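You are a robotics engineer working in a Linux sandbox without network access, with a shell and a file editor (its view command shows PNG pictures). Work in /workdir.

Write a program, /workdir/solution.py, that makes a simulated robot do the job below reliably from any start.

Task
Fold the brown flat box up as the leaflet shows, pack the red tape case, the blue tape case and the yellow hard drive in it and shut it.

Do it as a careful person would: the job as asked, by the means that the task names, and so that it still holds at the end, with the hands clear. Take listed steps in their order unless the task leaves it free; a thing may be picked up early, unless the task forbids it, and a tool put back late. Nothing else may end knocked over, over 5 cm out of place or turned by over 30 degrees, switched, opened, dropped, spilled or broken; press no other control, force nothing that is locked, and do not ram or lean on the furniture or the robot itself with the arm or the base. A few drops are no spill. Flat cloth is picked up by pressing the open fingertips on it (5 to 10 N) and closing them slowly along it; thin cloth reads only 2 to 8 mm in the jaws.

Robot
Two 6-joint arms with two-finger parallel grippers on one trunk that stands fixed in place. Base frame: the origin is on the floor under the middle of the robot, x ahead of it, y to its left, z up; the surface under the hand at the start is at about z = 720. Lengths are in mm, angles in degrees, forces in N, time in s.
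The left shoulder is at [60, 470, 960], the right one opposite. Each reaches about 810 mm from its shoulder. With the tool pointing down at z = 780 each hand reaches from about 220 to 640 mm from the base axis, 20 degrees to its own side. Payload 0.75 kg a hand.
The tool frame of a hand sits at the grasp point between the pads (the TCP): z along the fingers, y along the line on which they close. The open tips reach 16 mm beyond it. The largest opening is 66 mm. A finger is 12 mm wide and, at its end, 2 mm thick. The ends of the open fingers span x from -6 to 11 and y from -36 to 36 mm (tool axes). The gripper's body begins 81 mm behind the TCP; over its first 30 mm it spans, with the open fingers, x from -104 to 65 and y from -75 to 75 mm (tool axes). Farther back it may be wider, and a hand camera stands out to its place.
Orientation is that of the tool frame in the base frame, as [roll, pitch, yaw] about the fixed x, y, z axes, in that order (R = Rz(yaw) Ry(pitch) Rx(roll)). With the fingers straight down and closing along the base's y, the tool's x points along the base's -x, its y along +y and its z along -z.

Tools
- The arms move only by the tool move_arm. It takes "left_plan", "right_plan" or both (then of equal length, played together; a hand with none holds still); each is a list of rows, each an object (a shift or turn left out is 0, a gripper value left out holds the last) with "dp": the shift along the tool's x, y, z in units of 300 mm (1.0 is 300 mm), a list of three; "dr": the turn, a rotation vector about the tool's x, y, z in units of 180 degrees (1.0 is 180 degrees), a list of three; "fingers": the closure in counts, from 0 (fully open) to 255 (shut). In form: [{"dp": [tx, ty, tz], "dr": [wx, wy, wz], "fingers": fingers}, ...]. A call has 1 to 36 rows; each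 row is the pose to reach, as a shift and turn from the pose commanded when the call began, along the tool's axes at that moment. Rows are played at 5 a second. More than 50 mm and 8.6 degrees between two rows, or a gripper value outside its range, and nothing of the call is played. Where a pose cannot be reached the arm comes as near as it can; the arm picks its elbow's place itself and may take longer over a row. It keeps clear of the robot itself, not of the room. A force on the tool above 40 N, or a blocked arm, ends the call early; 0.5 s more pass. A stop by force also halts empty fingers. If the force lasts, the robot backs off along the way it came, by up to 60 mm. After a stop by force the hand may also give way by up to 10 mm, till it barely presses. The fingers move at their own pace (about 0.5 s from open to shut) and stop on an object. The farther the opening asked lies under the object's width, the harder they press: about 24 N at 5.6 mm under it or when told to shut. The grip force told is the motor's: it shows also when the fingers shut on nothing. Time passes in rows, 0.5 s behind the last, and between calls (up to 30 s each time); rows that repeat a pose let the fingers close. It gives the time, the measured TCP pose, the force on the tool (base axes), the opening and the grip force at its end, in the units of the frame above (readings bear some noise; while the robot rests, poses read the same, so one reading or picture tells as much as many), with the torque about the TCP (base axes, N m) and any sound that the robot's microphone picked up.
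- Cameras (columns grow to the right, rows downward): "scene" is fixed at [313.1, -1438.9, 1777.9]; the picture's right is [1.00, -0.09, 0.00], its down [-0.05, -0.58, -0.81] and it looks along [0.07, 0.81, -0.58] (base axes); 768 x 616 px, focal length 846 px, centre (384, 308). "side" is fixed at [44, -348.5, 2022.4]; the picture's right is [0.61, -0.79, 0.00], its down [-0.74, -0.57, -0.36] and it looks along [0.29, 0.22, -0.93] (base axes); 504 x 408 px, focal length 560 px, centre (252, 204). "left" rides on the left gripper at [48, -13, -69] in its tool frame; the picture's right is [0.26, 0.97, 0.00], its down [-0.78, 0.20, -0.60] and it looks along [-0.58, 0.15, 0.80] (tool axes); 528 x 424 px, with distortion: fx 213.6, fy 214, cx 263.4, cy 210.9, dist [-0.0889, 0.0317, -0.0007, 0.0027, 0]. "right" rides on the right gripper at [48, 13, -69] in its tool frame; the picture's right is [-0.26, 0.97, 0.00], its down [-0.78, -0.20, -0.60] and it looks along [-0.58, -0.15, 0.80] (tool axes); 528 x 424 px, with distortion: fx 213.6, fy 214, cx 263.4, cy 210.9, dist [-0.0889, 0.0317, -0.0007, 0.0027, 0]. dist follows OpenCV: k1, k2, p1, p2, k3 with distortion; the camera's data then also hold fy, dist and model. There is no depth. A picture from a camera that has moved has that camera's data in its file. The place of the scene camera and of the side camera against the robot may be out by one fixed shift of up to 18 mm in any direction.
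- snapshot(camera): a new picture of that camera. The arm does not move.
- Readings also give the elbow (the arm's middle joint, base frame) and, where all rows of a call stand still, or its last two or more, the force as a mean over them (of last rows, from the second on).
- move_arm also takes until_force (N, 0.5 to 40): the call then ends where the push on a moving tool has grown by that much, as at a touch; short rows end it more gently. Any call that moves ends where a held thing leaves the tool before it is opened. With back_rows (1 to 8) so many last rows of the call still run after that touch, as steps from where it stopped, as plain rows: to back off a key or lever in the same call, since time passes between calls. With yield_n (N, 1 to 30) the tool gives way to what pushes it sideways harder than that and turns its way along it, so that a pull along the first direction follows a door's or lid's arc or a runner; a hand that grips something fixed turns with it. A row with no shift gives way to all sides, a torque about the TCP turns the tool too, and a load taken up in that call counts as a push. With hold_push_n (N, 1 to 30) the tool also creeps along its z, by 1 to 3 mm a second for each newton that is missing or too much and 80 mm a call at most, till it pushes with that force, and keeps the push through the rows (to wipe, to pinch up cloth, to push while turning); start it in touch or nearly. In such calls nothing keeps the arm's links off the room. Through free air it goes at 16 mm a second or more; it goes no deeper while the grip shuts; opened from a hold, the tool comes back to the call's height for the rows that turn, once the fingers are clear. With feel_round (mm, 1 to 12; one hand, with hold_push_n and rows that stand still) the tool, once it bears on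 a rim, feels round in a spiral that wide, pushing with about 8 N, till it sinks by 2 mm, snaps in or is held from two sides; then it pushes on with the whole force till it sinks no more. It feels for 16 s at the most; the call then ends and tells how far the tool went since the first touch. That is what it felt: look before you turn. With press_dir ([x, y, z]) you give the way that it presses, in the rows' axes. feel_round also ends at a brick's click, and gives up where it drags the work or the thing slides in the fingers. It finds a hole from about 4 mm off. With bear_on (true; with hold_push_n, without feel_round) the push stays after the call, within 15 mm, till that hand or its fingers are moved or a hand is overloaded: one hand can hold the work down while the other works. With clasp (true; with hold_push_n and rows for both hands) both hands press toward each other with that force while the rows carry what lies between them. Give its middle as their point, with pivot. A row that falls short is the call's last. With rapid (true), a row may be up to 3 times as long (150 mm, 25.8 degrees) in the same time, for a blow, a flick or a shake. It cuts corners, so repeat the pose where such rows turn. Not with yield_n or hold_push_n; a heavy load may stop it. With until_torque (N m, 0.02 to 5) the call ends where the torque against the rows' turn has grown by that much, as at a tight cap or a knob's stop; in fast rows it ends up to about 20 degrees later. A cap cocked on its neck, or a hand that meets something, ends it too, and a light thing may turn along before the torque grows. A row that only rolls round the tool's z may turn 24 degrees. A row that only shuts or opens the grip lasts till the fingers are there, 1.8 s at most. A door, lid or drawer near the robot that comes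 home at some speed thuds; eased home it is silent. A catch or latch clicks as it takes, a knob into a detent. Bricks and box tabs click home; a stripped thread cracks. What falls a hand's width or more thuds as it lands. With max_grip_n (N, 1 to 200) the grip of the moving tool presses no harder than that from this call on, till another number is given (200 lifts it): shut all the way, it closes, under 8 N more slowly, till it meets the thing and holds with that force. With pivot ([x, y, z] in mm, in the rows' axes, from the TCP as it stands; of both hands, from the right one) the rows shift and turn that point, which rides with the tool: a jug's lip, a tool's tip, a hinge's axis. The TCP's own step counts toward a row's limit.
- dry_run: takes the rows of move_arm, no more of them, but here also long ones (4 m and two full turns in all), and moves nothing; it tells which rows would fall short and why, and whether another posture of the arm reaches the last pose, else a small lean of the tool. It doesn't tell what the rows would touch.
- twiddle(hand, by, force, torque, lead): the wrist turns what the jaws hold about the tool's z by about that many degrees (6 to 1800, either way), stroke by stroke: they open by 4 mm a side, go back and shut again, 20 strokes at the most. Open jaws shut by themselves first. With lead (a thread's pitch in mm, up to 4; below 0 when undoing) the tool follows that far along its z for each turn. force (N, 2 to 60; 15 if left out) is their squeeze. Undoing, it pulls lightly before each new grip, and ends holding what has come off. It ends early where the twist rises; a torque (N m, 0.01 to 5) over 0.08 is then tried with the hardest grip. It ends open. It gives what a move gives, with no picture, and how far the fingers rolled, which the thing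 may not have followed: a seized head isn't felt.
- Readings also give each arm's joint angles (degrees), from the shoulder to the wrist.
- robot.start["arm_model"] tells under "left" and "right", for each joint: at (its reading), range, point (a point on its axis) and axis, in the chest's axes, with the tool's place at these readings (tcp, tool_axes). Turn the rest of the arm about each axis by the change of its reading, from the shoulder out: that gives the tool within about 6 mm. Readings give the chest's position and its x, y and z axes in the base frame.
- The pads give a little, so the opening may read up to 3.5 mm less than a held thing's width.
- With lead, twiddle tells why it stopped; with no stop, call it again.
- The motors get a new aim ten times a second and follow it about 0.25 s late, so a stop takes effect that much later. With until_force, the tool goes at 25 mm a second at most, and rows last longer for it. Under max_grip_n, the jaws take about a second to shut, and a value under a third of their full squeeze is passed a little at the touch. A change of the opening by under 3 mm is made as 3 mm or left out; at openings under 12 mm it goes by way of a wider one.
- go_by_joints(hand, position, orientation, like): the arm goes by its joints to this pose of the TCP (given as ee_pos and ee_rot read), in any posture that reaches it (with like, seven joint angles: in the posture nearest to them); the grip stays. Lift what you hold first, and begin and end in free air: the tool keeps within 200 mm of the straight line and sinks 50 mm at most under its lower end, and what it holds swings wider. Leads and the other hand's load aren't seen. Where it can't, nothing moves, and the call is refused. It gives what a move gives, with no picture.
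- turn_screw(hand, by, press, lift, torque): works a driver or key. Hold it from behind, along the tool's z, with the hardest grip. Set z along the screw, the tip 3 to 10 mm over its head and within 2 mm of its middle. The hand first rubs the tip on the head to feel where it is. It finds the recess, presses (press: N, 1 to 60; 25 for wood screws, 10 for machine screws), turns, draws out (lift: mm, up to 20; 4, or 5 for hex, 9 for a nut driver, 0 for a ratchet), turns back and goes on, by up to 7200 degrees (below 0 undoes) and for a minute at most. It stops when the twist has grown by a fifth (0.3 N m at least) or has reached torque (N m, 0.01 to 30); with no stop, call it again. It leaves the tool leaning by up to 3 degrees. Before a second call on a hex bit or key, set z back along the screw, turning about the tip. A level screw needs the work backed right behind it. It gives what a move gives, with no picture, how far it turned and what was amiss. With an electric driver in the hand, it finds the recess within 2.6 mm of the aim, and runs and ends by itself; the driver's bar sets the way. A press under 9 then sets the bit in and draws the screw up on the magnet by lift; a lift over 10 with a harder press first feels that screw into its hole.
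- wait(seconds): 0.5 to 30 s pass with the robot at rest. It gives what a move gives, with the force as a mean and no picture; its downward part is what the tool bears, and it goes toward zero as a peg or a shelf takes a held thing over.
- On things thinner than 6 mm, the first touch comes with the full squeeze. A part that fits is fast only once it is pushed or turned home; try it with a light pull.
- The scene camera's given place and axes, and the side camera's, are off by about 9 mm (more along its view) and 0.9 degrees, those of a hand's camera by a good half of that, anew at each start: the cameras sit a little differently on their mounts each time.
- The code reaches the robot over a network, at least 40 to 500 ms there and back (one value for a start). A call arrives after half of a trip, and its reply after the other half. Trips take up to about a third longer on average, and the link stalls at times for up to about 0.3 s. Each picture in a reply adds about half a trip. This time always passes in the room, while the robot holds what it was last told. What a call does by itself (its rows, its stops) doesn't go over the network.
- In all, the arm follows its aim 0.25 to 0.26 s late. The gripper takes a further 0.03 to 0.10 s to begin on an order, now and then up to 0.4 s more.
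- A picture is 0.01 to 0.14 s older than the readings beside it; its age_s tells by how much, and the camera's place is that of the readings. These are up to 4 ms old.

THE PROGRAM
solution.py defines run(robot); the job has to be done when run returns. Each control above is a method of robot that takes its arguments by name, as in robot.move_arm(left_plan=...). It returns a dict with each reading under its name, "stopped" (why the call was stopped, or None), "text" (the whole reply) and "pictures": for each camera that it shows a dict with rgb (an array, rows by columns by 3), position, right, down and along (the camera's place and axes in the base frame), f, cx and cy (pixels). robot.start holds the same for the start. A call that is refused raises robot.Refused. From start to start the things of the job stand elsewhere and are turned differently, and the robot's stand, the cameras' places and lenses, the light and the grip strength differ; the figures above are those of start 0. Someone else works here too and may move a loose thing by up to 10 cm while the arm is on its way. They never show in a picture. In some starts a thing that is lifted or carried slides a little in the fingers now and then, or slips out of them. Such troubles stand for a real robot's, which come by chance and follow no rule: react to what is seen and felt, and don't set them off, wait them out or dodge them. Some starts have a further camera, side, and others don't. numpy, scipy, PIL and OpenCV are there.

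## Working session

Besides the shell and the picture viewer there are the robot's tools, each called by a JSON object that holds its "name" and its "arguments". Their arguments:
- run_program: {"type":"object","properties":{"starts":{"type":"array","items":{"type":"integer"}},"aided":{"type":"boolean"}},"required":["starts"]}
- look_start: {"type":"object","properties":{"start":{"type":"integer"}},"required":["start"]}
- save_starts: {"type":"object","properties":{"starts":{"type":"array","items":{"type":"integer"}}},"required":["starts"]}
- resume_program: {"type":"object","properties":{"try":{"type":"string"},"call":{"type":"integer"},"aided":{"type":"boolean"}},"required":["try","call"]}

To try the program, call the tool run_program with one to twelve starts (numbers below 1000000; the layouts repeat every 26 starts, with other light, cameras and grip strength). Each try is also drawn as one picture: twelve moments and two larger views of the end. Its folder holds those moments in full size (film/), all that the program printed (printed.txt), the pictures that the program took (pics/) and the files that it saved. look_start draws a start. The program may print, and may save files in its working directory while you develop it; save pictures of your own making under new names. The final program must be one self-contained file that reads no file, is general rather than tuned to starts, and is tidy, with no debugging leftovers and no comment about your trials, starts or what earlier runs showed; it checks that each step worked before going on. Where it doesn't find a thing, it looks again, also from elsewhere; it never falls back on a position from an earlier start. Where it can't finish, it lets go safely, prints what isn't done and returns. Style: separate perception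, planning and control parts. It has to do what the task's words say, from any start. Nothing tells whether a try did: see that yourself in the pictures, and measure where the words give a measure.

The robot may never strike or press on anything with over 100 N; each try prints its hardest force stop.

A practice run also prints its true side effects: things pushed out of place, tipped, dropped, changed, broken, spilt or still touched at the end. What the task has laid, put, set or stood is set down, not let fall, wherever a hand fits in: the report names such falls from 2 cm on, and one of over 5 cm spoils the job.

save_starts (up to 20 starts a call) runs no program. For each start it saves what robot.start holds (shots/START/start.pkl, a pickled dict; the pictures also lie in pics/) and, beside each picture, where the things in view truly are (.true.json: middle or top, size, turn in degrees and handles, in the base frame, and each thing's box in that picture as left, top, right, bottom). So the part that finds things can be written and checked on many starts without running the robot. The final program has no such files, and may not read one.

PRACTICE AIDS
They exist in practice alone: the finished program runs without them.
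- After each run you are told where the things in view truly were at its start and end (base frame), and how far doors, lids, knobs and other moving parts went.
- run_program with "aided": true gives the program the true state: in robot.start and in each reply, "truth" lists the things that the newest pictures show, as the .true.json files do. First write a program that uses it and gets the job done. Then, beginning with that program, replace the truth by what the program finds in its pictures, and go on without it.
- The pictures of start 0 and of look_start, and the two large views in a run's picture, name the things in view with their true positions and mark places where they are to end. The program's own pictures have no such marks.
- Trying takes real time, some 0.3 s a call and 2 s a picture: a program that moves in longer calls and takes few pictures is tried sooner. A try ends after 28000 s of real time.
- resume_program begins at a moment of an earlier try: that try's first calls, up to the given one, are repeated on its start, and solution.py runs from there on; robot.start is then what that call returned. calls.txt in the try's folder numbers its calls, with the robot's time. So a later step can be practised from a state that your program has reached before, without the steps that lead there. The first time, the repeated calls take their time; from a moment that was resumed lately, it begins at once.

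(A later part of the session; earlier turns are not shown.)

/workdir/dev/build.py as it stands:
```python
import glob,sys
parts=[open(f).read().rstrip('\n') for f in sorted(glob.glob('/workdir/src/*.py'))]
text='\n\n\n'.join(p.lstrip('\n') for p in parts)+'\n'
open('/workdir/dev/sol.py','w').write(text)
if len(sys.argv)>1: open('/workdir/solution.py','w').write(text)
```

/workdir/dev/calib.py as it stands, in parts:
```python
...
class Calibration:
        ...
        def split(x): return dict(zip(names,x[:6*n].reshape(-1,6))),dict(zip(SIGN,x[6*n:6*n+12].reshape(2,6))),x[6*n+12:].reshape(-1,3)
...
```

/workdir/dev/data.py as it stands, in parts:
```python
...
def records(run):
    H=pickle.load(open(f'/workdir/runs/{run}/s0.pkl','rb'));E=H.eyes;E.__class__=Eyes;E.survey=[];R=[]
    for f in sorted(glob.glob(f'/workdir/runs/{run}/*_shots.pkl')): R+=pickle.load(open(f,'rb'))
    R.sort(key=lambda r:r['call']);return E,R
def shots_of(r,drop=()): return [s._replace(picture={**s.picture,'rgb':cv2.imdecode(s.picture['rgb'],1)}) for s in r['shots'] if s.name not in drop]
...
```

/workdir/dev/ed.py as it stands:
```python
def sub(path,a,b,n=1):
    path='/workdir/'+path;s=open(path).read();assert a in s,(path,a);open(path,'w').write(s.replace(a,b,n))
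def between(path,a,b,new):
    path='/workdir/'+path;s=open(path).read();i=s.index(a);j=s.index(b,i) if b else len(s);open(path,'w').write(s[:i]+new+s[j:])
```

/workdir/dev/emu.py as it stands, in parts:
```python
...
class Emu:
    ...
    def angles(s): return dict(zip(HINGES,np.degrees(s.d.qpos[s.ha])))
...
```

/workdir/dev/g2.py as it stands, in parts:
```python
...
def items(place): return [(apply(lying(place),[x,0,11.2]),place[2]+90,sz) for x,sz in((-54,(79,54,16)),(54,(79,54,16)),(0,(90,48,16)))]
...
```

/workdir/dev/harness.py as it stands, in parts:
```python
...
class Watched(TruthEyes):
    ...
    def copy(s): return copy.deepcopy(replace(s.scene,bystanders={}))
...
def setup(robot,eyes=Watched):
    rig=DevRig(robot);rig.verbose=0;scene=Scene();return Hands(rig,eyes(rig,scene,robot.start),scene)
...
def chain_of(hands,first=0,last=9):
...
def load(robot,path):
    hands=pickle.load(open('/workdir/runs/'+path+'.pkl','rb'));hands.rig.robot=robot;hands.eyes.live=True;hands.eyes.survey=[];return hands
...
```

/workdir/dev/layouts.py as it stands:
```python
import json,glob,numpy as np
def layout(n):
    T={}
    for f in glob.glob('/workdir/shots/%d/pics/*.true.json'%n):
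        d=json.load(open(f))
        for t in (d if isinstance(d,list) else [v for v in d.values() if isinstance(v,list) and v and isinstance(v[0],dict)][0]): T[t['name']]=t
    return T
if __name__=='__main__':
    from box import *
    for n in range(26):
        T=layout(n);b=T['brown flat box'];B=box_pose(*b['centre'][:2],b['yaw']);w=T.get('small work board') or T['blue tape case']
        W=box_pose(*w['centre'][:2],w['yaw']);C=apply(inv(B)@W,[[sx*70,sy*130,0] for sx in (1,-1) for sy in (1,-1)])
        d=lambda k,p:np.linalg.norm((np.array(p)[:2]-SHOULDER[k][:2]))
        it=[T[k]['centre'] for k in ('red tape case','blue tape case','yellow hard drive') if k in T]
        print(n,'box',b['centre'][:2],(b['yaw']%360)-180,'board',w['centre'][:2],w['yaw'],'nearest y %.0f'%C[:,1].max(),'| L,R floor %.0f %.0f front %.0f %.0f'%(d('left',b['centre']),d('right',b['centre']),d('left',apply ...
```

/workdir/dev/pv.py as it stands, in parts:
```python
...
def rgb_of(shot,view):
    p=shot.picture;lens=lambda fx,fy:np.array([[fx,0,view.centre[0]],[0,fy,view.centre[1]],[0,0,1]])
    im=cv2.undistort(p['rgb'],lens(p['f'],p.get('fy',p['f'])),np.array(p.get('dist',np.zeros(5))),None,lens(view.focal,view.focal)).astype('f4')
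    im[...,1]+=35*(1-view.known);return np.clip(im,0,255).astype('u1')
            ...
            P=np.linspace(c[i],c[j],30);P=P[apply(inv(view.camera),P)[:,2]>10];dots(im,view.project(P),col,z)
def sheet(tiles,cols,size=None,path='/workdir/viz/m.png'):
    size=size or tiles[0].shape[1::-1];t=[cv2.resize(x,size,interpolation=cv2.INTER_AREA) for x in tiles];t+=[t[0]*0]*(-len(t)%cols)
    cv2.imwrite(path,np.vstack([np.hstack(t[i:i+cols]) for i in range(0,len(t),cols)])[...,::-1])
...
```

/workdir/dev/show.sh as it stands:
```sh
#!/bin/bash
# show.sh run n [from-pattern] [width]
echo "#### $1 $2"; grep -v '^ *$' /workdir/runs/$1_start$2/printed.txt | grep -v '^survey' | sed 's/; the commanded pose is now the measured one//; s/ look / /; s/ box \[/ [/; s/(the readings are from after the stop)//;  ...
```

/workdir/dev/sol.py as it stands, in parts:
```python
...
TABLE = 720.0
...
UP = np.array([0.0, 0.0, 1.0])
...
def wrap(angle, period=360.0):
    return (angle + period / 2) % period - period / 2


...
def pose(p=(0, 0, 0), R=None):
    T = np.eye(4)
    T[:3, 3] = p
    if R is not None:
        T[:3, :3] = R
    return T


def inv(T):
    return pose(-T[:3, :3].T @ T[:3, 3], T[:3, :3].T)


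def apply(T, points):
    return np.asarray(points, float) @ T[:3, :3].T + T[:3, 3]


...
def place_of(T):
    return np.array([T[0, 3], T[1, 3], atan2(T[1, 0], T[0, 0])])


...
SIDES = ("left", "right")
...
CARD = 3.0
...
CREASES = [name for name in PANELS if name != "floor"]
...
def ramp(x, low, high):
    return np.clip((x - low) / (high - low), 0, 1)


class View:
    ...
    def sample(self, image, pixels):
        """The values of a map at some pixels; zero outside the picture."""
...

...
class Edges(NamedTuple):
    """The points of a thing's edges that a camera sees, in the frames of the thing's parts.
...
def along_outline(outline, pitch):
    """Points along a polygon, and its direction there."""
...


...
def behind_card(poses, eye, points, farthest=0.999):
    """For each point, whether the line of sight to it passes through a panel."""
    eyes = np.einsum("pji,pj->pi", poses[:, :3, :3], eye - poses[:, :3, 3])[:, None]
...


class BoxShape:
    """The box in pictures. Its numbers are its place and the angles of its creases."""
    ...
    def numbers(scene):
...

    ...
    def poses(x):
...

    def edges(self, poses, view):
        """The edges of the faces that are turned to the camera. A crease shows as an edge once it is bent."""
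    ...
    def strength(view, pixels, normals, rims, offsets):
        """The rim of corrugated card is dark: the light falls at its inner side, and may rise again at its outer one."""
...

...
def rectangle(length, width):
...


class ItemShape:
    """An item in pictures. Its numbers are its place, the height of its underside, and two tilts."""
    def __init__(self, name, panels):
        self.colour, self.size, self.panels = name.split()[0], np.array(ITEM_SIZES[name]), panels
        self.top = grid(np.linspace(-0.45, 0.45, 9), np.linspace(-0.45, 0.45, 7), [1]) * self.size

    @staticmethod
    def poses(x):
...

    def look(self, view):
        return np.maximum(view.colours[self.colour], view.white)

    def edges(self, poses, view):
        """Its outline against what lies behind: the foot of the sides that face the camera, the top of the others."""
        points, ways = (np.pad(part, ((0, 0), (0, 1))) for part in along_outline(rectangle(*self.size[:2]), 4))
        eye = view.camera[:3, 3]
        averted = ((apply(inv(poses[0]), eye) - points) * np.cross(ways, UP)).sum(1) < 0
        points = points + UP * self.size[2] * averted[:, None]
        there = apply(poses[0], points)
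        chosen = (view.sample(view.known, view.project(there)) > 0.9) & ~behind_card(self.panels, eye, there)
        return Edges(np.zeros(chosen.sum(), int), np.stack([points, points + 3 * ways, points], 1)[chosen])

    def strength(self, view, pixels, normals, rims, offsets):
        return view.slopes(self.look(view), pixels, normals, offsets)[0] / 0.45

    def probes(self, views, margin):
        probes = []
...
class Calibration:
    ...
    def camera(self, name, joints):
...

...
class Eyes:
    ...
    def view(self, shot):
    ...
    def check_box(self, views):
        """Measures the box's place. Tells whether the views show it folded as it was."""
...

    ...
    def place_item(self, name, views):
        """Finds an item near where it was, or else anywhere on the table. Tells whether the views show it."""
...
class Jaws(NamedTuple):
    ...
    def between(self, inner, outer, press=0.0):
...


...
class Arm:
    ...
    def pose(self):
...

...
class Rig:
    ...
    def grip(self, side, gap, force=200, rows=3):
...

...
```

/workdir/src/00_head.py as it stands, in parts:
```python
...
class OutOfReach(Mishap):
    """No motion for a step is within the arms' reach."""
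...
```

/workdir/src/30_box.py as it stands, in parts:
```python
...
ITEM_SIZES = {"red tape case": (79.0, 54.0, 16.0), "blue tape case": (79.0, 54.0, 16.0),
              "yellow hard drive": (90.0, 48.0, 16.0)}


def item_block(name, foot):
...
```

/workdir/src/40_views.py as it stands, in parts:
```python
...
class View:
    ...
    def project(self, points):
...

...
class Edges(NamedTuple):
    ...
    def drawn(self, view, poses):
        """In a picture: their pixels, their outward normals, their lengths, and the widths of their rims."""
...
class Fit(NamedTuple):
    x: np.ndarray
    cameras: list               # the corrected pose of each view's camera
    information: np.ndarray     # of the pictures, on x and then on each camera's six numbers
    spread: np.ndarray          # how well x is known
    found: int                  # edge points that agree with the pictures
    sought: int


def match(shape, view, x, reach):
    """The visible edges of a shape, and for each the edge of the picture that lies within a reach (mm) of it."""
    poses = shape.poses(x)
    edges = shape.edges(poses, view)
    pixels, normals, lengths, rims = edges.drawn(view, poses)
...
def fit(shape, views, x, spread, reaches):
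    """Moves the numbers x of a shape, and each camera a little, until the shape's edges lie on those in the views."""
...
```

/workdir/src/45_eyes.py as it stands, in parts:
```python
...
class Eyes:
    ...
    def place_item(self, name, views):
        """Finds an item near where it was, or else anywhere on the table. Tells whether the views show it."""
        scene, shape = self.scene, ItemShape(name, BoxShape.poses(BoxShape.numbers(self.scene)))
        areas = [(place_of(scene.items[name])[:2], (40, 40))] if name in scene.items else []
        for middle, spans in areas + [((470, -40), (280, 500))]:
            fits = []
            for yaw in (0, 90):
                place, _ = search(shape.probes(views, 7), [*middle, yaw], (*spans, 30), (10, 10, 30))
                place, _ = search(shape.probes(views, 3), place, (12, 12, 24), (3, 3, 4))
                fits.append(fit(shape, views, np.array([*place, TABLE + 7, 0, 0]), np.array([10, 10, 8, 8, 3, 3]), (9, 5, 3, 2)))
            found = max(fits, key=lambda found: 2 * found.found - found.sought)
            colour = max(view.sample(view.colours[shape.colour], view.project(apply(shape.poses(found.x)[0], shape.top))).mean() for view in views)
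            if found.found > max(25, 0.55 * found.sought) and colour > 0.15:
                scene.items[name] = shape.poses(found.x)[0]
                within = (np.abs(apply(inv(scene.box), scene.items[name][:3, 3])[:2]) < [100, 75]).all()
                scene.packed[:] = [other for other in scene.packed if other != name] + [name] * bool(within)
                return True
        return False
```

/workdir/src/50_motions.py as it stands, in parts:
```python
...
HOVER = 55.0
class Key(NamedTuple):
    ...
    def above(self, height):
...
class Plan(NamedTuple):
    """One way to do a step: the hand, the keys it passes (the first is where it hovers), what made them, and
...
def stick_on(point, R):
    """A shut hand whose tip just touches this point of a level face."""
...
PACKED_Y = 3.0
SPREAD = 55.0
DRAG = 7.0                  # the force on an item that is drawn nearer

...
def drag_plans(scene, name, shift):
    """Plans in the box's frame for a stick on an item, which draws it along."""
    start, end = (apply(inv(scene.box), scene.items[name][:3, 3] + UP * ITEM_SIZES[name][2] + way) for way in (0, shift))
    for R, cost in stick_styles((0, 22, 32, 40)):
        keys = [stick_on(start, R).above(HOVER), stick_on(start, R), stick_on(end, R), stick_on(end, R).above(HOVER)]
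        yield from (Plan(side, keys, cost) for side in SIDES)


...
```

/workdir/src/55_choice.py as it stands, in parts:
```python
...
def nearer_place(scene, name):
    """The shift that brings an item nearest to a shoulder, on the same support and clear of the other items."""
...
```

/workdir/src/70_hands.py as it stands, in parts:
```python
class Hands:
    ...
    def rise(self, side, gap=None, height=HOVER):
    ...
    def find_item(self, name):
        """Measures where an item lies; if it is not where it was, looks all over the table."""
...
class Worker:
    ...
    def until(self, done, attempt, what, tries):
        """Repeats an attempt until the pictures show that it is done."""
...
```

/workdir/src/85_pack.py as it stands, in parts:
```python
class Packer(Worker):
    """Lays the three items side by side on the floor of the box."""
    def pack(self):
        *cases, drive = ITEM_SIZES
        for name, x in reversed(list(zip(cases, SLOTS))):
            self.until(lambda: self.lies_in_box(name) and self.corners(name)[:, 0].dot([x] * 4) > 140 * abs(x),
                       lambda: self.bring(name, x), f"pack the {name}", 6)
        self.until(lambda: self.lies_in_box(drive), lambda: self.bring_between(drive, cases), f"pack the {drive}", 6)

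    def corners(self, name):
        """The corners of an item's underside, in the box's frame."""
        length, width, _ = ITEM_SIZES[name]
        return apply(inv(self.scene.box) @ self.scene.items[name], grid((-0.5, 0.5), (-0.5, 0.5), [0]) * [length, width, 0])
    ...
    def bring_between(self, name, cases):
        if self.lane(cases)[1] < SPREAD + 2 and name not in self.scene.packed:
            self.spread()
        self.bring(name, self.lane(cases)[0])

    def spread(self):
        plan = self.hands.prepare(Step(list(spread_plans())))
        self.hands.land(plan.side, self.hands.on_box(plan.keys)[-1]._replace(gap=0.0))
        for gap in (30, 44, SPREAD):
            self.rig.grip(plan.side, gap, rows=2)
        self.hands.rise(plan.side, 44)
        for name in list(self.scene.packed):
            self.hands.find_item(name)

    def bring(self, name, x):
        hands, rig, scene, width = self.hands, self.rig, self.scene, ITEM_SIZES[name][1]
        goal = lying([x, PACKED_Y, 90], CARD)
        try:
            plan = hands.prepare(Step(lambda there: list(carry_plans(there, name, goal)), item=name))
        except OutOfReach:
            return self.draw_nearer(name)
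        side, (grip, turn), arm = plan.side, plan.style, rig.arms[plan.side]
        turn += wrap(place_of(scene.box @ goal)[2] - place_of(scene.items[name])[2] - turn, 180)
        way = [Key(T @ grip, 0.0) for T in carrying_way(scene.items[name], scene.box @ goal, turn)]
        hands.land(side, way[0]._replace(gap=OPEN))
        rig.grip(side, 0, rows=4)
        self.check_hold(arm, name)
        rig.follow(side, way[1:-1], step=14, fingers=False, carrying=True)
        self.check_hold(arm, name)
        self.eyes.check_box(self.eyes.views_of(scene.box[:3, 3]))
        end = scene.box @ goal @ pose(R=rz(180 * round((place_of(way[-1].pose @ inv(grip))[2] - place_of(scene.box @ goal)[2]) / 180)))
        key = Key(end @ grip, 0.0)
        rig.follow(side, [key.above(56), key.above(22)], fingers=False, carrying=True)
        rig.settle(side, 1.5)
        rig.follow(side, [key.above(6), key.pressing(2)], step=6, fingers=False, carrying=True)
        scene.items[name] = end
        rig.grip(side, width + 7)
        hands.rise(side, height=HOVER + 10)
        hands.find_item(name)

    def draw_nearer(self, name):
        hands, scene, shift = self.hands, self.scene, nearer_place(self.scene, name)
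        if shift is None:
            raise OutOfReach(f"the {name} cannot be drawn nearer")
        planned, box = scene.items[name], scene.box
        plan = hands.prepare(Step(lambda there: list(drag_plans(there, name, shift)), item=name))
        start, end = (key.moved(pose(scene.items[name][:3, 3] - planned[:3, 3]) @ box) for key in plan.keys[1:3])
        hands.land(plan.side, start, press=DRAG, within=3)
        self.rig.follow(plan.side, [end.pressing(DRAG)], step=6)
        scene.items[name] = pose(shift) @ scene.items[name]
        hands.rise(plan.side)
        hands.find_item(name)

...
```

```bash
cd /workdir/dev; cat > /tmp/e1.py <<'E'
from ed import *
sub('src/45_eyes.py','''            found = max(fits, key=lambda found: 2 * found.found - found.sought)
''','''            found = max(fits, key=lambda found: found.merit)
            if within := (np.abs(apply(inv(scene.box), [*found.x[:2], TABLE])[:2]) < [100, 75]).all():
                level = fit(shape, views, np.array([*found.x[:3], TABLE + CARD, 0, 0]), np.array([10, 10, 8, 0.3, 0.2, 0.2]), (9, 5, 3, 2))
                found = level if level.merit > found.merit - 0.25 * found.sought else found
''')
sub('src/45_eyes.py','''                within = (np.abs(apply(inv(scene.box), scene.items[name][:3, 3])[:2]) < [100, 75]).all()
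''','')
sub('src/40_views.py','''    sought: int

''','''    sought: int

    @property
    def merit(self):
        return 2 * self.found - self.sought

''')
sub('src/50_motions.py','SPREAD = 55.0\nDRAG = 7.0                  # the force on an item that is drawn nearer','SPREAD = 48.0\nWING_ROOM = 89.0            # beyond this an item is in the way of a wing of the lid\nDRAG = 7.0                  # the force on an item that is drawn along')
sub('src/50_motions.py','''stick_on(end, R).above(HOVER)]
        yield from (Plan(side, keys, cost) for side in SIDES)''','''stick_on(end, R).above(HOVER)]
        yield from (Plan(side, keys, cost, None, tuple(CREASES)) for side in SIDES)''')
sub('src/85_pack.py','''f"pack the {drive}", 6)
''','''f"pack the {drive}", 6)
        for name in cases:
            self.hands.find_item(name)
            self.until(lambda: np.abs(self.corners(name)[:, 0]).max() < WING_ROOM, lambda: self.draw_in(name), f"draw the {name} in", 4)
''')
sub('src/85_pack.py','< SPREAD + 2 and','< SPREAD + 9 and')
sub('src/85_pack.py','for gap in (30, 44, SPREAD):','for gap in (28, 40, SPREAD):')
sub('src/85_pack.py','self.hands.rise(plan.side, 44)','self.hands.rise(plan.side, 38)')
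sub('src/85_pack.py','rig.grip(side, width + 7)','rig.grip(side, width + 5)')
sub('src/85_pack.py','''        hands, scene, shift = self.hands, self.scene, nearer_place(self.scene, name)
        if shift is None:
            raise OutOfReach(f"the {name} cannot be drawn nearer")
        planned, box = scene.items[name], scene.box
''','''        shift = nearer_place(self.scene, name)
        if shift is None:
            raise OutOfReach(f"the {name} cannot be drawn nearer")
        self.drag(name, shift)

    def draw_in(self, name):
        outermost = max(self.corners(name)[:, 0], key=abs)
        self.drag(name, self.scene.box[:3, 0] * (np.sign(outermost) * (WING_ROOM - 7) - outermost))

    def drag(self, name, shift):
        hands, scene = self.hands, self.scene
        planned, box = scene.items[name], scene.box
''')
E
PYTHONPATH=.:$PYTHONPATH python3 /tmp/e1.py && python3 build.py; cd ..; cat > solution.py <<'E'
import sys; sys.path.insert(0,'/workdir/dev')
from harness import *
@guard
def run(robot):
    hands=load(robot,'059_start7/s7');hands.rig.verbose=30;P=Packer(hands)
    for n in ('red tape case','blue tape case'):
        hands.find_item(n);P.draw_in(n)
E
```

```text
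(no output)
```

{"name": "resume_program", "arguments": {"try": "059_start7", "call": 750, "aided": true}}

```text
start 7: the program ran to its end; ended at 1184 s after 38 calls; force stops 0; side effects: none; picture: runs/060_start7/film.png
truly, at the start (base frame, mm): brown flat box middle [438.0, -79.0, 721.0], turned -175.0 degrees; red tape case middle [446.0, 200.0, 740.0], turned -106.0 degrees; brown flat box inside top [439.0, -81.0, 723.0], turned -175.0 degrees; blue tape case middle [364.0, 223.0, 740.0], turned -106.0 degrees; yellow hard drive middle [282.0, 246.0, 740.0], turned -106.0 degrees; brown flat box right side middle [316.0, -91.0, 721.0], turned to 0.0 degrees (shut 90.0, open 0.0); brown flat box right back ear middle [325.0, -188.0, 721.0], turned to 0.0 degrees (shut 90.0, open 0.0); brown flat box right front ear middle [306.0, 9.0, 721.0], turned to -0.0 degrees (shut 90.0, open 0.0); brown flat box back wall middle [448.0, -177.0, 721.0], turned to -0.0 degrees (shut 90.0, open 0.0); small work board middle [364.0, 223.0, 726.0], turned -106.0 degrees; brown flat box front wall middle [429.0, 19.0, 721.0], turned to -0.0 degrees (shut 90.0, open 0.0); brown flat box right lid wing middle [344.0, -283.0, 721.0], turned to 0.0 degrees (shut 90.0, open 0.0); brown flat box wall top middle [427.0, 43.0, 721.0], turned to -0.0 degrees (shut 90.0, open 0.0); brown flat box lid middle [456.0, -270.0, 721.0], turned to 0.0 degrees (shut 90.0, open 0.0); brown flat box inner wall middle [424.0, 68.0, 721.0], turned to 0.0 degrees (shut 90.0, open 0.0); brown flat box left side middle [561.0, -68.0, 721.0], turned to 0.0 degrees (shut 90.0, open 0.0)
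truly, at the end (base frame, mm): brown flat box middle [392.0, -58.0, 721.0], turned -173.0 degrees; red tape case middle [336.0, -72.0, 731.0], turned -83.0 degrees; brown flat box inside top [392.0, -60.0, 723.0], turned -173.0 degrees; blue tape case middle [449.0, -56.0, 731.0], turned -83.0 degrees; yellow hard drive middle [394.0, -64.0, 731.0], turned -83.0 degrees; brown flat box wall top middle [383.0, 14.0, 765.0], turned to 83.2 degrees (shut 90.0, open 0.0); brown flat box right side middle [291.0, -71.0, 743.0], turned to 90.0 degrees (shut 90.0, open 0.0); brown flat box inner wall middle [383.0, 11.0, 744.0], turned to 95.8 degrees (shut 90.0, open 0.0); brown flat box right back ear middle [325.0, -143.0, 743.0], turned to 85.5 degrees (shut 90.0, open 0.0); brown flat box front wall middle [382.0, 18.0, 743.0], turned to 89.4 degrees (shut 90.0, open 0.0); brown flat box back wall middle [404.0, -153.0, 733.0], turned to 32.3 degrees (shut 90.0, open 0.0); brown flat box left back ear middle [477.0, -120.0, 743.0], turned to 92.9 degrees (shut 90.0, open 0.0); brown flat box left side middle [492.0, -46.0, 743.0], turned to 90.4 degrees (shut 90.0, open 0.0); brown flat box right lid wing middle [317.0, -237.0, 798.0], turned to 90.4 degrees (shut 90.0, open 0.0); brown flat box lid middle [414.0, -231.0, 782.0], turned to -0.3 degrees (shut 90.0, open 0.0); brown flat box left lid wing middle [508.0, -213.0, 798.0], turned to 95.9 degrees (shut 90.0, open 0.0)
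truly, parts that move: brown flat box right side turns from 90 (shut) to 0 (open) degrees: 0 at the start, 0 to 159.5 on the way, 90 at the end; brown flat box right back ear turns from 90 (shut) to 0 (open) degrees: 0 at the start, -74.9 to 164.1 on the way, 85.5 at the end; brown flat box right front ear turns from 90 (shut) to 0 (open) degrees: -0 at the start, -74.9 to 130.3 on the way, 89.5 at the end; brown flat box back wall turns from 90 (shut) to 0 (open) degrees: -0 at the start, -0.3 to 78.5 on the way, 32.3 at the end; brown flat box front wall turns from 90 (shut) to 0 (open) degrees: -0 at the start, -0.8 to 90.6 on the way, 89.4 at the end; brown flat box right lid wing turns from 90 (shut) to 0 (open) degrees: 0 at the start, 0 to 160.5 on the way, 90.4 at the end; brown flat box wall top turns from 90 (shut) to 0 (open) degrees: -0 at the start, -0 to 120.9 on the way, 83.2 at the end; brown flat box lid turns from 90 (shut) to 0 (open) degrees: 0 at the start, -0.3 to 0.9 on the way, -0.3 at the end
```

```bash
cd /workdir; dev/show.sh 060 7 . 130 | sed 's/ *$//' | tr '\n' '|'
```

```text
#### 060 7|755 item red [64  6  3 89]|760 item red [64  5  3 89]|762 r4 tip [67 9 25] miss [1 -0 -2] F [-1 -1 1] gap 0 g26 | [392, -59] -173.0 fr=89 to=83 in=96 ba=32 tu=53 rs=90 rfe=90 rbe=86 rw|763 r3 tip [66 9 19] miss [1 -1 -0] F [-2 -2 17] gap 0 g26 | [392, -59] -173.0|764 r2 tip [61 9 19] miss [5 -1 -0] F [9 5 12] gap 0 g27 | [392, -59] -173.0|770 item red [55  6  3 90]|774 item blu [-66   5   3  89]|778 item blu [-68   5   3  89]  ERR[-5.  0.  0. -1.]|780 r4 tip [-63 12 27] miss [2 0 -2] F [-0 -1 2] gap 0 g26 | [392, -58] -173.0|781 r3 tip [-64 11 21] miss [1 -0 -0] F [-1 -1 12] gap 0 g26 | [392, -58] -173.0|782 r2 tip [-56 13 21] miss [-2 2 0] F [-7 -4 5] gap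 0 g26 | [392, -58] -173.0|788 item blu [-63   5   1  89]  ERR[-6.  0. -2. -1.]|
```

```bash
cd /workdir/dev; export OMP_NUM_THREADS=1 OPENBLAS_NUM_THREADS=1; cat pv.py | head -30; sed -n 9,68p ../src/40_views.py; cat > t15.py <<'E'
from data import *
import sys
# run:call -> overlay of an item record: truth green, estimate yellow, and the 'look' map
rows=[]
for a in sys.argv[1:]:
    run,call=a.split(':');run=run.replace('/','_start');E,R=records(run);r=[r for r in R if r['call']==int(call)][0];E.scene=copy.deepcopy(r['scene']);name=r['arg']
    shots=shots_of(r);views=[E.view(s) for s in shots];ok=E.place_item(name,views);sh=ItemShape(name,BoxShape.poses(BoxShape.numbers(E.scene)));row=[]
    T=E.scene.box@inv(r['box'])@r['items'][name];print(ok,(inv(E.scene.box)@E.scene.items[name])[:3,3],(inv(E.scene.box)@T)[:3,3])
    for s,v in zip(shots,views):
        c=v.project(T[:3,3][None])[0].astype(int);h=int(v.focal*70/np.linalg.norm(v.camera[:3,3]-T[:3,3]));z=200/(2*h)
        for base in (rgb_of(s,v),np.repeat((sh.look(v)*255).clip(0,255).astype('u1')[...,None],3,2)):
            im=cv2.resize(cv2.getRectSubPix(base,(2*h+1,2*h+1),(float(c[0]),float(c[1]))),(200,200),interpolation=cv2.INTER_CUBIC)
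            for P,col in ((T,(0,255,0)),(E.scene.items[name],(255,255,0))):
                px=sh.edges(P[None],v).drawn(v,P[None])[0]
                for p in ((px-c)*200/(2*h+1)+99.5).astype(int): cv2.circle(im,tuple(map(int,p)),0,col,-1)
            row.append(im)
    rows.append(np.hstack((row+[row[0]*0]*6)[:6]))
cv2.imwrite('/workdir/viz/m.png',np.vstack(rows)[...,::-1])
E
python3 t15.py 059/7:679 059/3:749 059/3:729 059/3:754
```

```text
"""perception dev helpers"""
from harness import *
from layouts import layout
class FakeRobot:
    def __init__(s,start): s.start=start
def start_eyes(n):
    d=pickle.load(open(f'/workdir/shots/{n}/start.pkl','rb'));rig=Rig(FakeRobot(d));return Eyes(rig,Scene(),d)
def rgb_of(shot,view):
    p=shot.picture;lens=lambda fx,fy:np.array([[fx,0,view.centre[0]],[0,fy,view.centre[1]],[0,0,1]])
    im=cv2.undistort(p['rgb'],lens(p['f'],p.get('fy',p['f'])),np.array(p.get('dist',np.zeros(5))),None,lens(view.focal,view.focal)).astype('f4')
    im[...,1]+=35*(1-view.known);return np.clip(im,0,255).astype('u1')
def dots(im,uv,col,z=1,r=1):
    for u in uv:
        if abs(u).max()<5000: cv2.circle(im,tuple(int(v) for v in ((u+.5)*z-.5)*16),r*16,col,-1,cv2.LINE_AA,4)
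def block(im,view,b,col,z=1):
    c=b.corners
    for i,j in itertools.combinations(range(8),2):
        if bin(i^j).count('1')==1:
            P=np.linspace(c[i],c[j],30);P=P[apply(inv(view.camera),P)[:,2]>10];dots(im,view.project(P),col,z)
def sheet(tiles,cols,size=None,path='/workdir/viz/m.png'):
    size=size or tiles[0].shape[1::-1];t=[cv2.resize(x,size,interpolation=cv2.INTER_AREA) for x in tiles];t+=[t[0]*0]*(-len(t)%cols)
    cv2.imwrite(path,np.vstack([np.hstack(t[i:i+cols]) for i in range(0,len(t),cols)])[...,::-1])
def label(im,t): cv2.putText(im,str(t),(4,22),0,.7,(0,255,255),2);return im
class View:
    """A picture freed of distortion, the pose of its camera, and maps (0 to 1) of what its pixels look like."""

    def __init__(self, name, picture, camera, grey):
        self.name, self.camera = name, camera
        self.slack = np.repeat([1.5, 0.35] if name in SIDES else [1.2, 0.03], 3)     # how well that pose is known
        distortion, self.centre = np.array(picture.get("dist", np.zeros(5))), np.array([picture["cx"], picture["cy"]]) - 0.5
        self.focal = picture["f"] * (0.94 if distortion.any() else 1.0)
        lens = lambda fx, fy: np.array([[fx, 0, self.centre[0]], [0, fy, self.centre[1]], [0, 0, 1]])
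        rgba = np.dstack([picture["rgb"], np.ones(picture["rgb"].shape[:2])]).astype("f4")
        rgba = cv2.undistort(rgba, lens(picture["f"], picture.get("fy", picture["f"])), distortion, None, lens(self.focal, self.focal))
        red, green, blue, filled = cv2.split(cv2.GaussianBlur(rgba, (0, 0), 0.8))
        self.known = cv2.erode((filled > 0.99).astype("f4"), np.ones((5, 5)), borderValue=0)
        self.light, self.lit = 0.6 * red + 0.4 * green, ramp(np.maximum(red, blue), 22, 45)
        self.tint = np.log(np.dstack([(red + 6) / (green + 6), (green + 6) / (blue + 6)])) - np.float32(grey)
        x, y = cv2.split(self.tint)
        self.colours = {"red": ramp(x - 1.2 * np.abs(y), 0.12, 0.35) * self.lit,
                        "blue": ramp(-x - y, 0.16, 0.4) * ramp(-y, 0.05, 0.15) * self.lit,
                        "yellow": ramp(y - 1.6 * np.abs(x), 0.22, 0.42) * self.lit}
        self.card = ramp(0.5 * x + 0.87 * y, 0.07, 0.17) * ramp(y - 0.35 * x, 0, 0.08) * (1 - self.colours["yellow"]) * self.lit
        level = np.percentile(self.light[self.card > 0.8], 70) if (self.card > 0.8).sum() > 500 else 190.0
        self.white = ramp(self.light / level, 0.75, 0.95) * ramp(np.hypot(x, y), 0.16, 0.1)
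        self.shade = ramp(self.light / level, 0.4, 0.2)
        self.foreign = cv2.dilate(np.max([self.white, *self.colours.values()], 0), np.ones((3, 3)))
        self.hide([], 0)

    def pixels(self, local):
        """Where points, given in the camera's frame, lie in the picture."""
        return local[..., :2] * (self.focal / np.maximum(local[..., 2:], 1e-3)) + self.centre

    def project(self, points):
        return self.pixels(apply(inv(self.camera), points))

    def sample(self, image, pixels):
        """The values of a map at some pixels; zero outside the picture."""
        rows = np.clip(pixels, -9, 9999).astype("f4").reshape(len(pixels), -1, 2) if pixels.size else None
        return np.zeros(pixels.shape[:-1]) if rows is None else cv2.remap(image, rows, None, cv2.INTER_LINEAR).reshape(pixels.shape[:-1])

    def hide(self, solids, margin):
        """Marks as unknown what lies behind the convex hulls of some sets of points, with a margin in pixels."""
        free = np.ones(self.known.shape, "u1")
        for points in solids:
            local = apply(inv(self.camera), points)
            front, behind = local[local[:, 2] > 8][:, None], local[local[:, 2] <= 8]
            if len(front):
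                cuts = front + (behind - front) * (front[..., 2:] - 8) / (front[..., 2:] - behind[:, 2:])
                pixels = self.pixels(np.vstack([front[:, 0], cuts.reshape(-1, 3)]))
                cv2.fillConvexPoly(free, cv2.convexHull(pixels.round().astype("i4")), 0)
        self.known = self.known * cv2.erode(free, cv2.getStructuringElement(cv2.MORPH_ELLIPSE, (2 * margin + 1,) * 2))
        self.plain = self.known * ramp(self.foreign, 0.8, 0.5)      # either the box or what it stands on
        self.bare = self.plain * (self.lit - self.card)
        self.dull = np.maximum(self.bare, self.plain * self.shade)      # not card that faces the light

    def slopes(self, image, pixels, normals, offsets):
        """How a map falls across some edges, at several distances from them; and its mean there."""
        across = np.concatenate([offsets[:1] - [1, 0.5], offsets, offsets[-1:] + [0.5, 1]])
        places = pixels[:, None] + across[:, None] * normals[:, None]
        along = 2 * normals[:, None, ::-1] * [1, -1]
        profile = sum(self.sample(image, places + k * along) for k in (-1, 0, 1)) / 3
        return profile[:, :-4] - profile[:, 4:], (profile[:, :-4] + profile[:, 4:]) / 2
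True [-55.9   6.3   3. ] [-46.   5.   3.]
True [-53.4   3.9   3. ] [-50.3   2.7   3. ]
True [-165.3 -342.9   12.6] [-171.9 -340.2   12. ]
True [-54.1   0.    3. ] [-50.3   2.7   3. ]
```

View /workdir/viz/m.png

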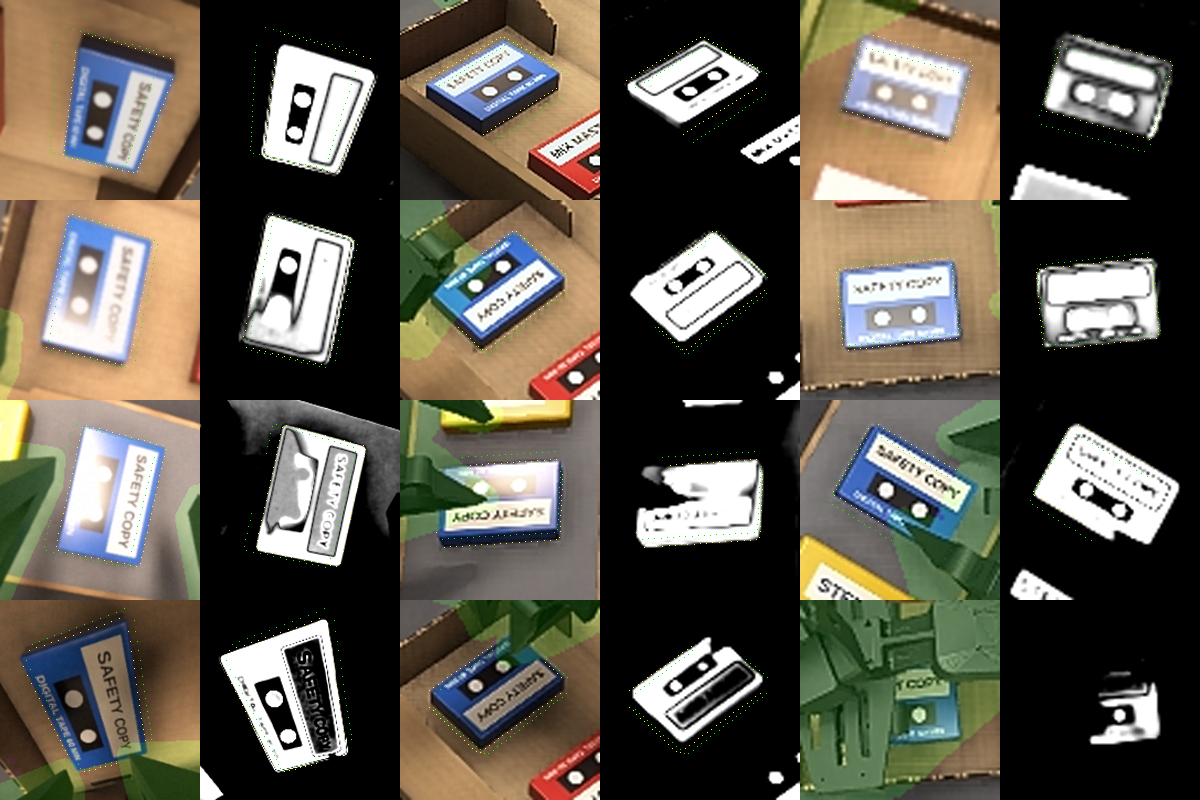

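```bash
cd /workdir/dev; export OMP_NUM_THREADS=1 OPENBLAS_NUM_THREADS=1; cat > t16.py <<'E'
from data import *
import sys
def one(run):
    E,R=records(run);out=[];bias=None
    for r in R:
        if r['kind']=='check' and bias is None or r['kind']=='item':
            E.scene=copy.deepcopy(r['scene']);views=[E.view(s) for s in shots_of(r)]
            if bias is None:
                E.scene.box=r['box'];E.check_box(views);bias=E.scene.box[:3,3]-r['box'][:3,3]
        if r['kind']!='item': continue
        name=r['arg'];T=pose(bias)@r['items'][name];E.scene.box=pose(bias)@r['box'];E.scene.angles.update(r['angles'])
        ok=E.place_item(name,views);P=E.scene.items[name];e=np.r_[(P[:3,3]-T[:3,3])@T[:3,:3],wrap(place_of(P)[2]-place_of(T)[2],180)]
        out.append((run,r['call'],name[0],ok,e,name in E.scene.packed))
    return out
if __name__=='__main__':
    O=sum(mp.Pool(2).map(one,['057_start5','058_start0','058_start9','058_start22','059_start7','059_start3']),[])
    for c in 'rby':
        for p in (0,1):
            e=np.array([o[4] for o in O if o[2]==c and o[5]==p and o[3]]);print(c,'in' if p else 'out',len(e),'rms',np.sqrt((e**2).mean(0)),'max',np.abs(e).max(0))
    print([(o[0][1:],o[1],o[2],o[3],o[4].round().tolist()) for o in O if not o[3] or np.abs(o[4]).max()>4])
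E
python3 t16.py; cat > /tmp/e1.py <<'E'
from ed import *
between('src/42_shapes.py','''    def look(self, view):
''','''    def strength(self''','''    def look(self, view):
        """A map of the item's top: its colour or its white label, and not as dark as its sides."""
        if (key := id(view.tint)) not in self.looks:
            colour, light = view.colours[self.colour], view.channels[2 * (self.colour == "blue")]
            level = np.percentile(light[colour > 0.8], 60) if (colour > 0.8).sum() > 30 else 100.0
            whole = cv2.morphologyEx(np.minimum(colour + view.white, 1), cv2.MORPH_CLOSE, np.ones((5, 5)))
            self.looks[key] = whole * ramp(light / level, 0.3, 0.9)
        return self.looks[key]

    def edges(self, poses, view):
        points, ways = (np.pad(part, ((0, 0), (0, 1))) for part in along_outline(rectangle(*self.size[:2]), 4))
        points = points + UP * self.size[2]
        there = apply(poses[0], points)
        chosen = (view.sample(view.known, view.project(there)) > 0.9) & ~behind_card(self.panels, view.camera[:3, 3], there)
        return Edges(np.zeros(chosen.sum(), int), np.stack([points, points + 3 * ways, points], 1)[chosen])

''')
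sub('src/42_shapes.py','''[1]) * self.size
''','''[1]) * self.size
        self.looks = {}
''')
sub('src/40_views.py','''        self.light, self.lit = 0.6''','''        self.channels = red, green, blue
        self.light, self.lit = 0.6''')
E
PYTHONPATH=.:$PYTHONPATH python3 /tmp/e1.py && python3 build.py; grep -n -A3 "def look" sol.py | head -5; python3 t16.py
```

```text
r out 6 rms [2.4 1.5 1.5 0.3] max [4.6 2.7 2.8 0.4]
r in 12 rms [1.1 1.1 0.1 0.6] max [2.1 2.8 0.1 1.6]
b out 6 rms [1.1 2.2 1.2 0.4] max [1.7 5.1 2.1 0.8]
b in 17 rms [1.8 1.4 0.4 0.7] max [3.2 2.5 1.5 2. ]
y out 7 rms [1.6 1.8 1.9 0.4] max [3.8 3.9 2.8 0.9]
y in 5 rms [1.2 1.1 2.  0.6] max [1.7 2.3 4.6 0.9]
[('58_start9', 667, 'r', True, [-5.0, 1.0, 3.0, -0.0]), ('58_start9', 761, 'y', True, [-2.0, -2.0, -5.0, -1.0]), ('58_start22', 712, 'y', False, [6.0, 3.0, 0.0, 1.0]), ('59_start7', 660, 'b', True, [-2.0, 5.0, -0.0, -1.0])]
847:    def look(self, view):
848-        """A map of the item's top: its colour or its white label, and not as dark as its sides."""
849-        if (key := id(view.tint)) not in self.looks:
850-            colour, light = view.colours[self.colour], view.channels[2 * (self.colour == "blue")]
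--
r out 6 rms [1.  1.4 0.9 0.4] max [1.8 2.4 1.4 0.8]
r in 12 rms [1.  0.6 0.1 0.7] max [1.5 1.3 0.1 1.6]
b out 6 rms [1.6 2.4 0.9 0.5] max [2.9 5.2 1.4 1. ]
b in 17 rms [1.1 0.6 0.2 0.6] max [2.4 1.1 0.6 1.6]
y out 7 rms [1.4 1.6 3.4 0.4] max [2.8 4.1 4.2 0.6]
y in 5 rms [1.4 0.9 0.  0.5] max [2.  1.5 0.1 1. ]
[('58_start22', 694, 'y', True, [1.0, -0.0, -4.0, -0.0]), ('58_start22', 712, 'y', False, [6.0, 3.0, 0.0, 1.0]), ('59_start7', 660, 'b', True, [-1.0, 5.0, -1.0, -1.0]), ('59_start7', 732, 'y', True, [-3.0, 4.0, -2.0, -1.0])]
```

```bash
cd /workdir/dev; export OMP_NUM_THREADS=1 OPENBLAS_NUM_THREADS=1; cat > /tmp/e1.py <<'E'
from ed import *
between('src/45_eyes.py','''            if within := ''','''            colour = max(''','''            within = (np.abs(apply(inv(scene.box), [*found.x[:2], TABLE])[:2]) < [100, 75]).all()
            support = TABLE + (CARD if within else BOARD * (found.x[3] > TABLE + 4))
            level = fit(shape, views, np.array([*found.x[:3], support, 0, 0]), np.array([10, 10, 8, 0.3, 0.2, 0.2]), (9, 5, 3, 2))
            found = level if level.merit > found.merit - 0.25 * found.sought else found
''')
sub('src/45_eyes.py','''        scene, shape = self.scene, ItemShape(name, BoxShape.poses(BoxShape.numbers(self.scene)))
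''','''        if name in self.scene.packed:
            self.check_box(views)
        scene, shape = self.scene, ItemShape(name, BoxShape.poses(BoxShape.numbers(self.scene)))
''')
sub('src/30_box.py','''              "yellow hard drive": (90.0, 48.0, 16.0)}
''','''              "yellow hard drive": (90.0, 48.0, 16.0)}
BOARD = 12.0                # the thickness of the work board
''')
sub('src/85_pack.py','''        scene.items[name] = end
''','''        scene.items[name] = end
        scene.packed[:] = {*scene.packed, name}
''')
E
PYTHONPATH=.:$PYTHONPATH python3 /tmp/e1.py && python3 build.py; python3 t16.py; cd ..; cat > solution.py <<'E'
import sys; sys.path.insert(0,'/workdir/dev')
from harness import *
@guard
def run(robot): chain_of(setup(robot))
E
```

```text
r out 6 rms [1.2 1.4 0.  0.3] max [1.9 2.3 0.1 0.6]
r in 12 rms [1.  0.6 0.1 0.7] max [1.5 1.3 0.1 1.6]
b out 6 rms [1.8 2.2 0.  0.4] max [3.  4.5 0.  0.8]
b in 17 rms [1.1 0.7 0.3 0.5] max [2.4 1.1 1.2 1.6]
y out 7 rms [1.5 1.5 0.1 0.4] max [2.8 3.6 0.2 0.7]
y in 5 rms [1.4 0.9 0.  0.5] max [2.  1.5 0.1 1. ]
[('58_start22', 712, 'y', False, [7.0, 3.0, 0.0, 1.0]), ('59_start7', 660, 'b', True, [-1.0, 5.0, -0.0, -1.0])]
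```

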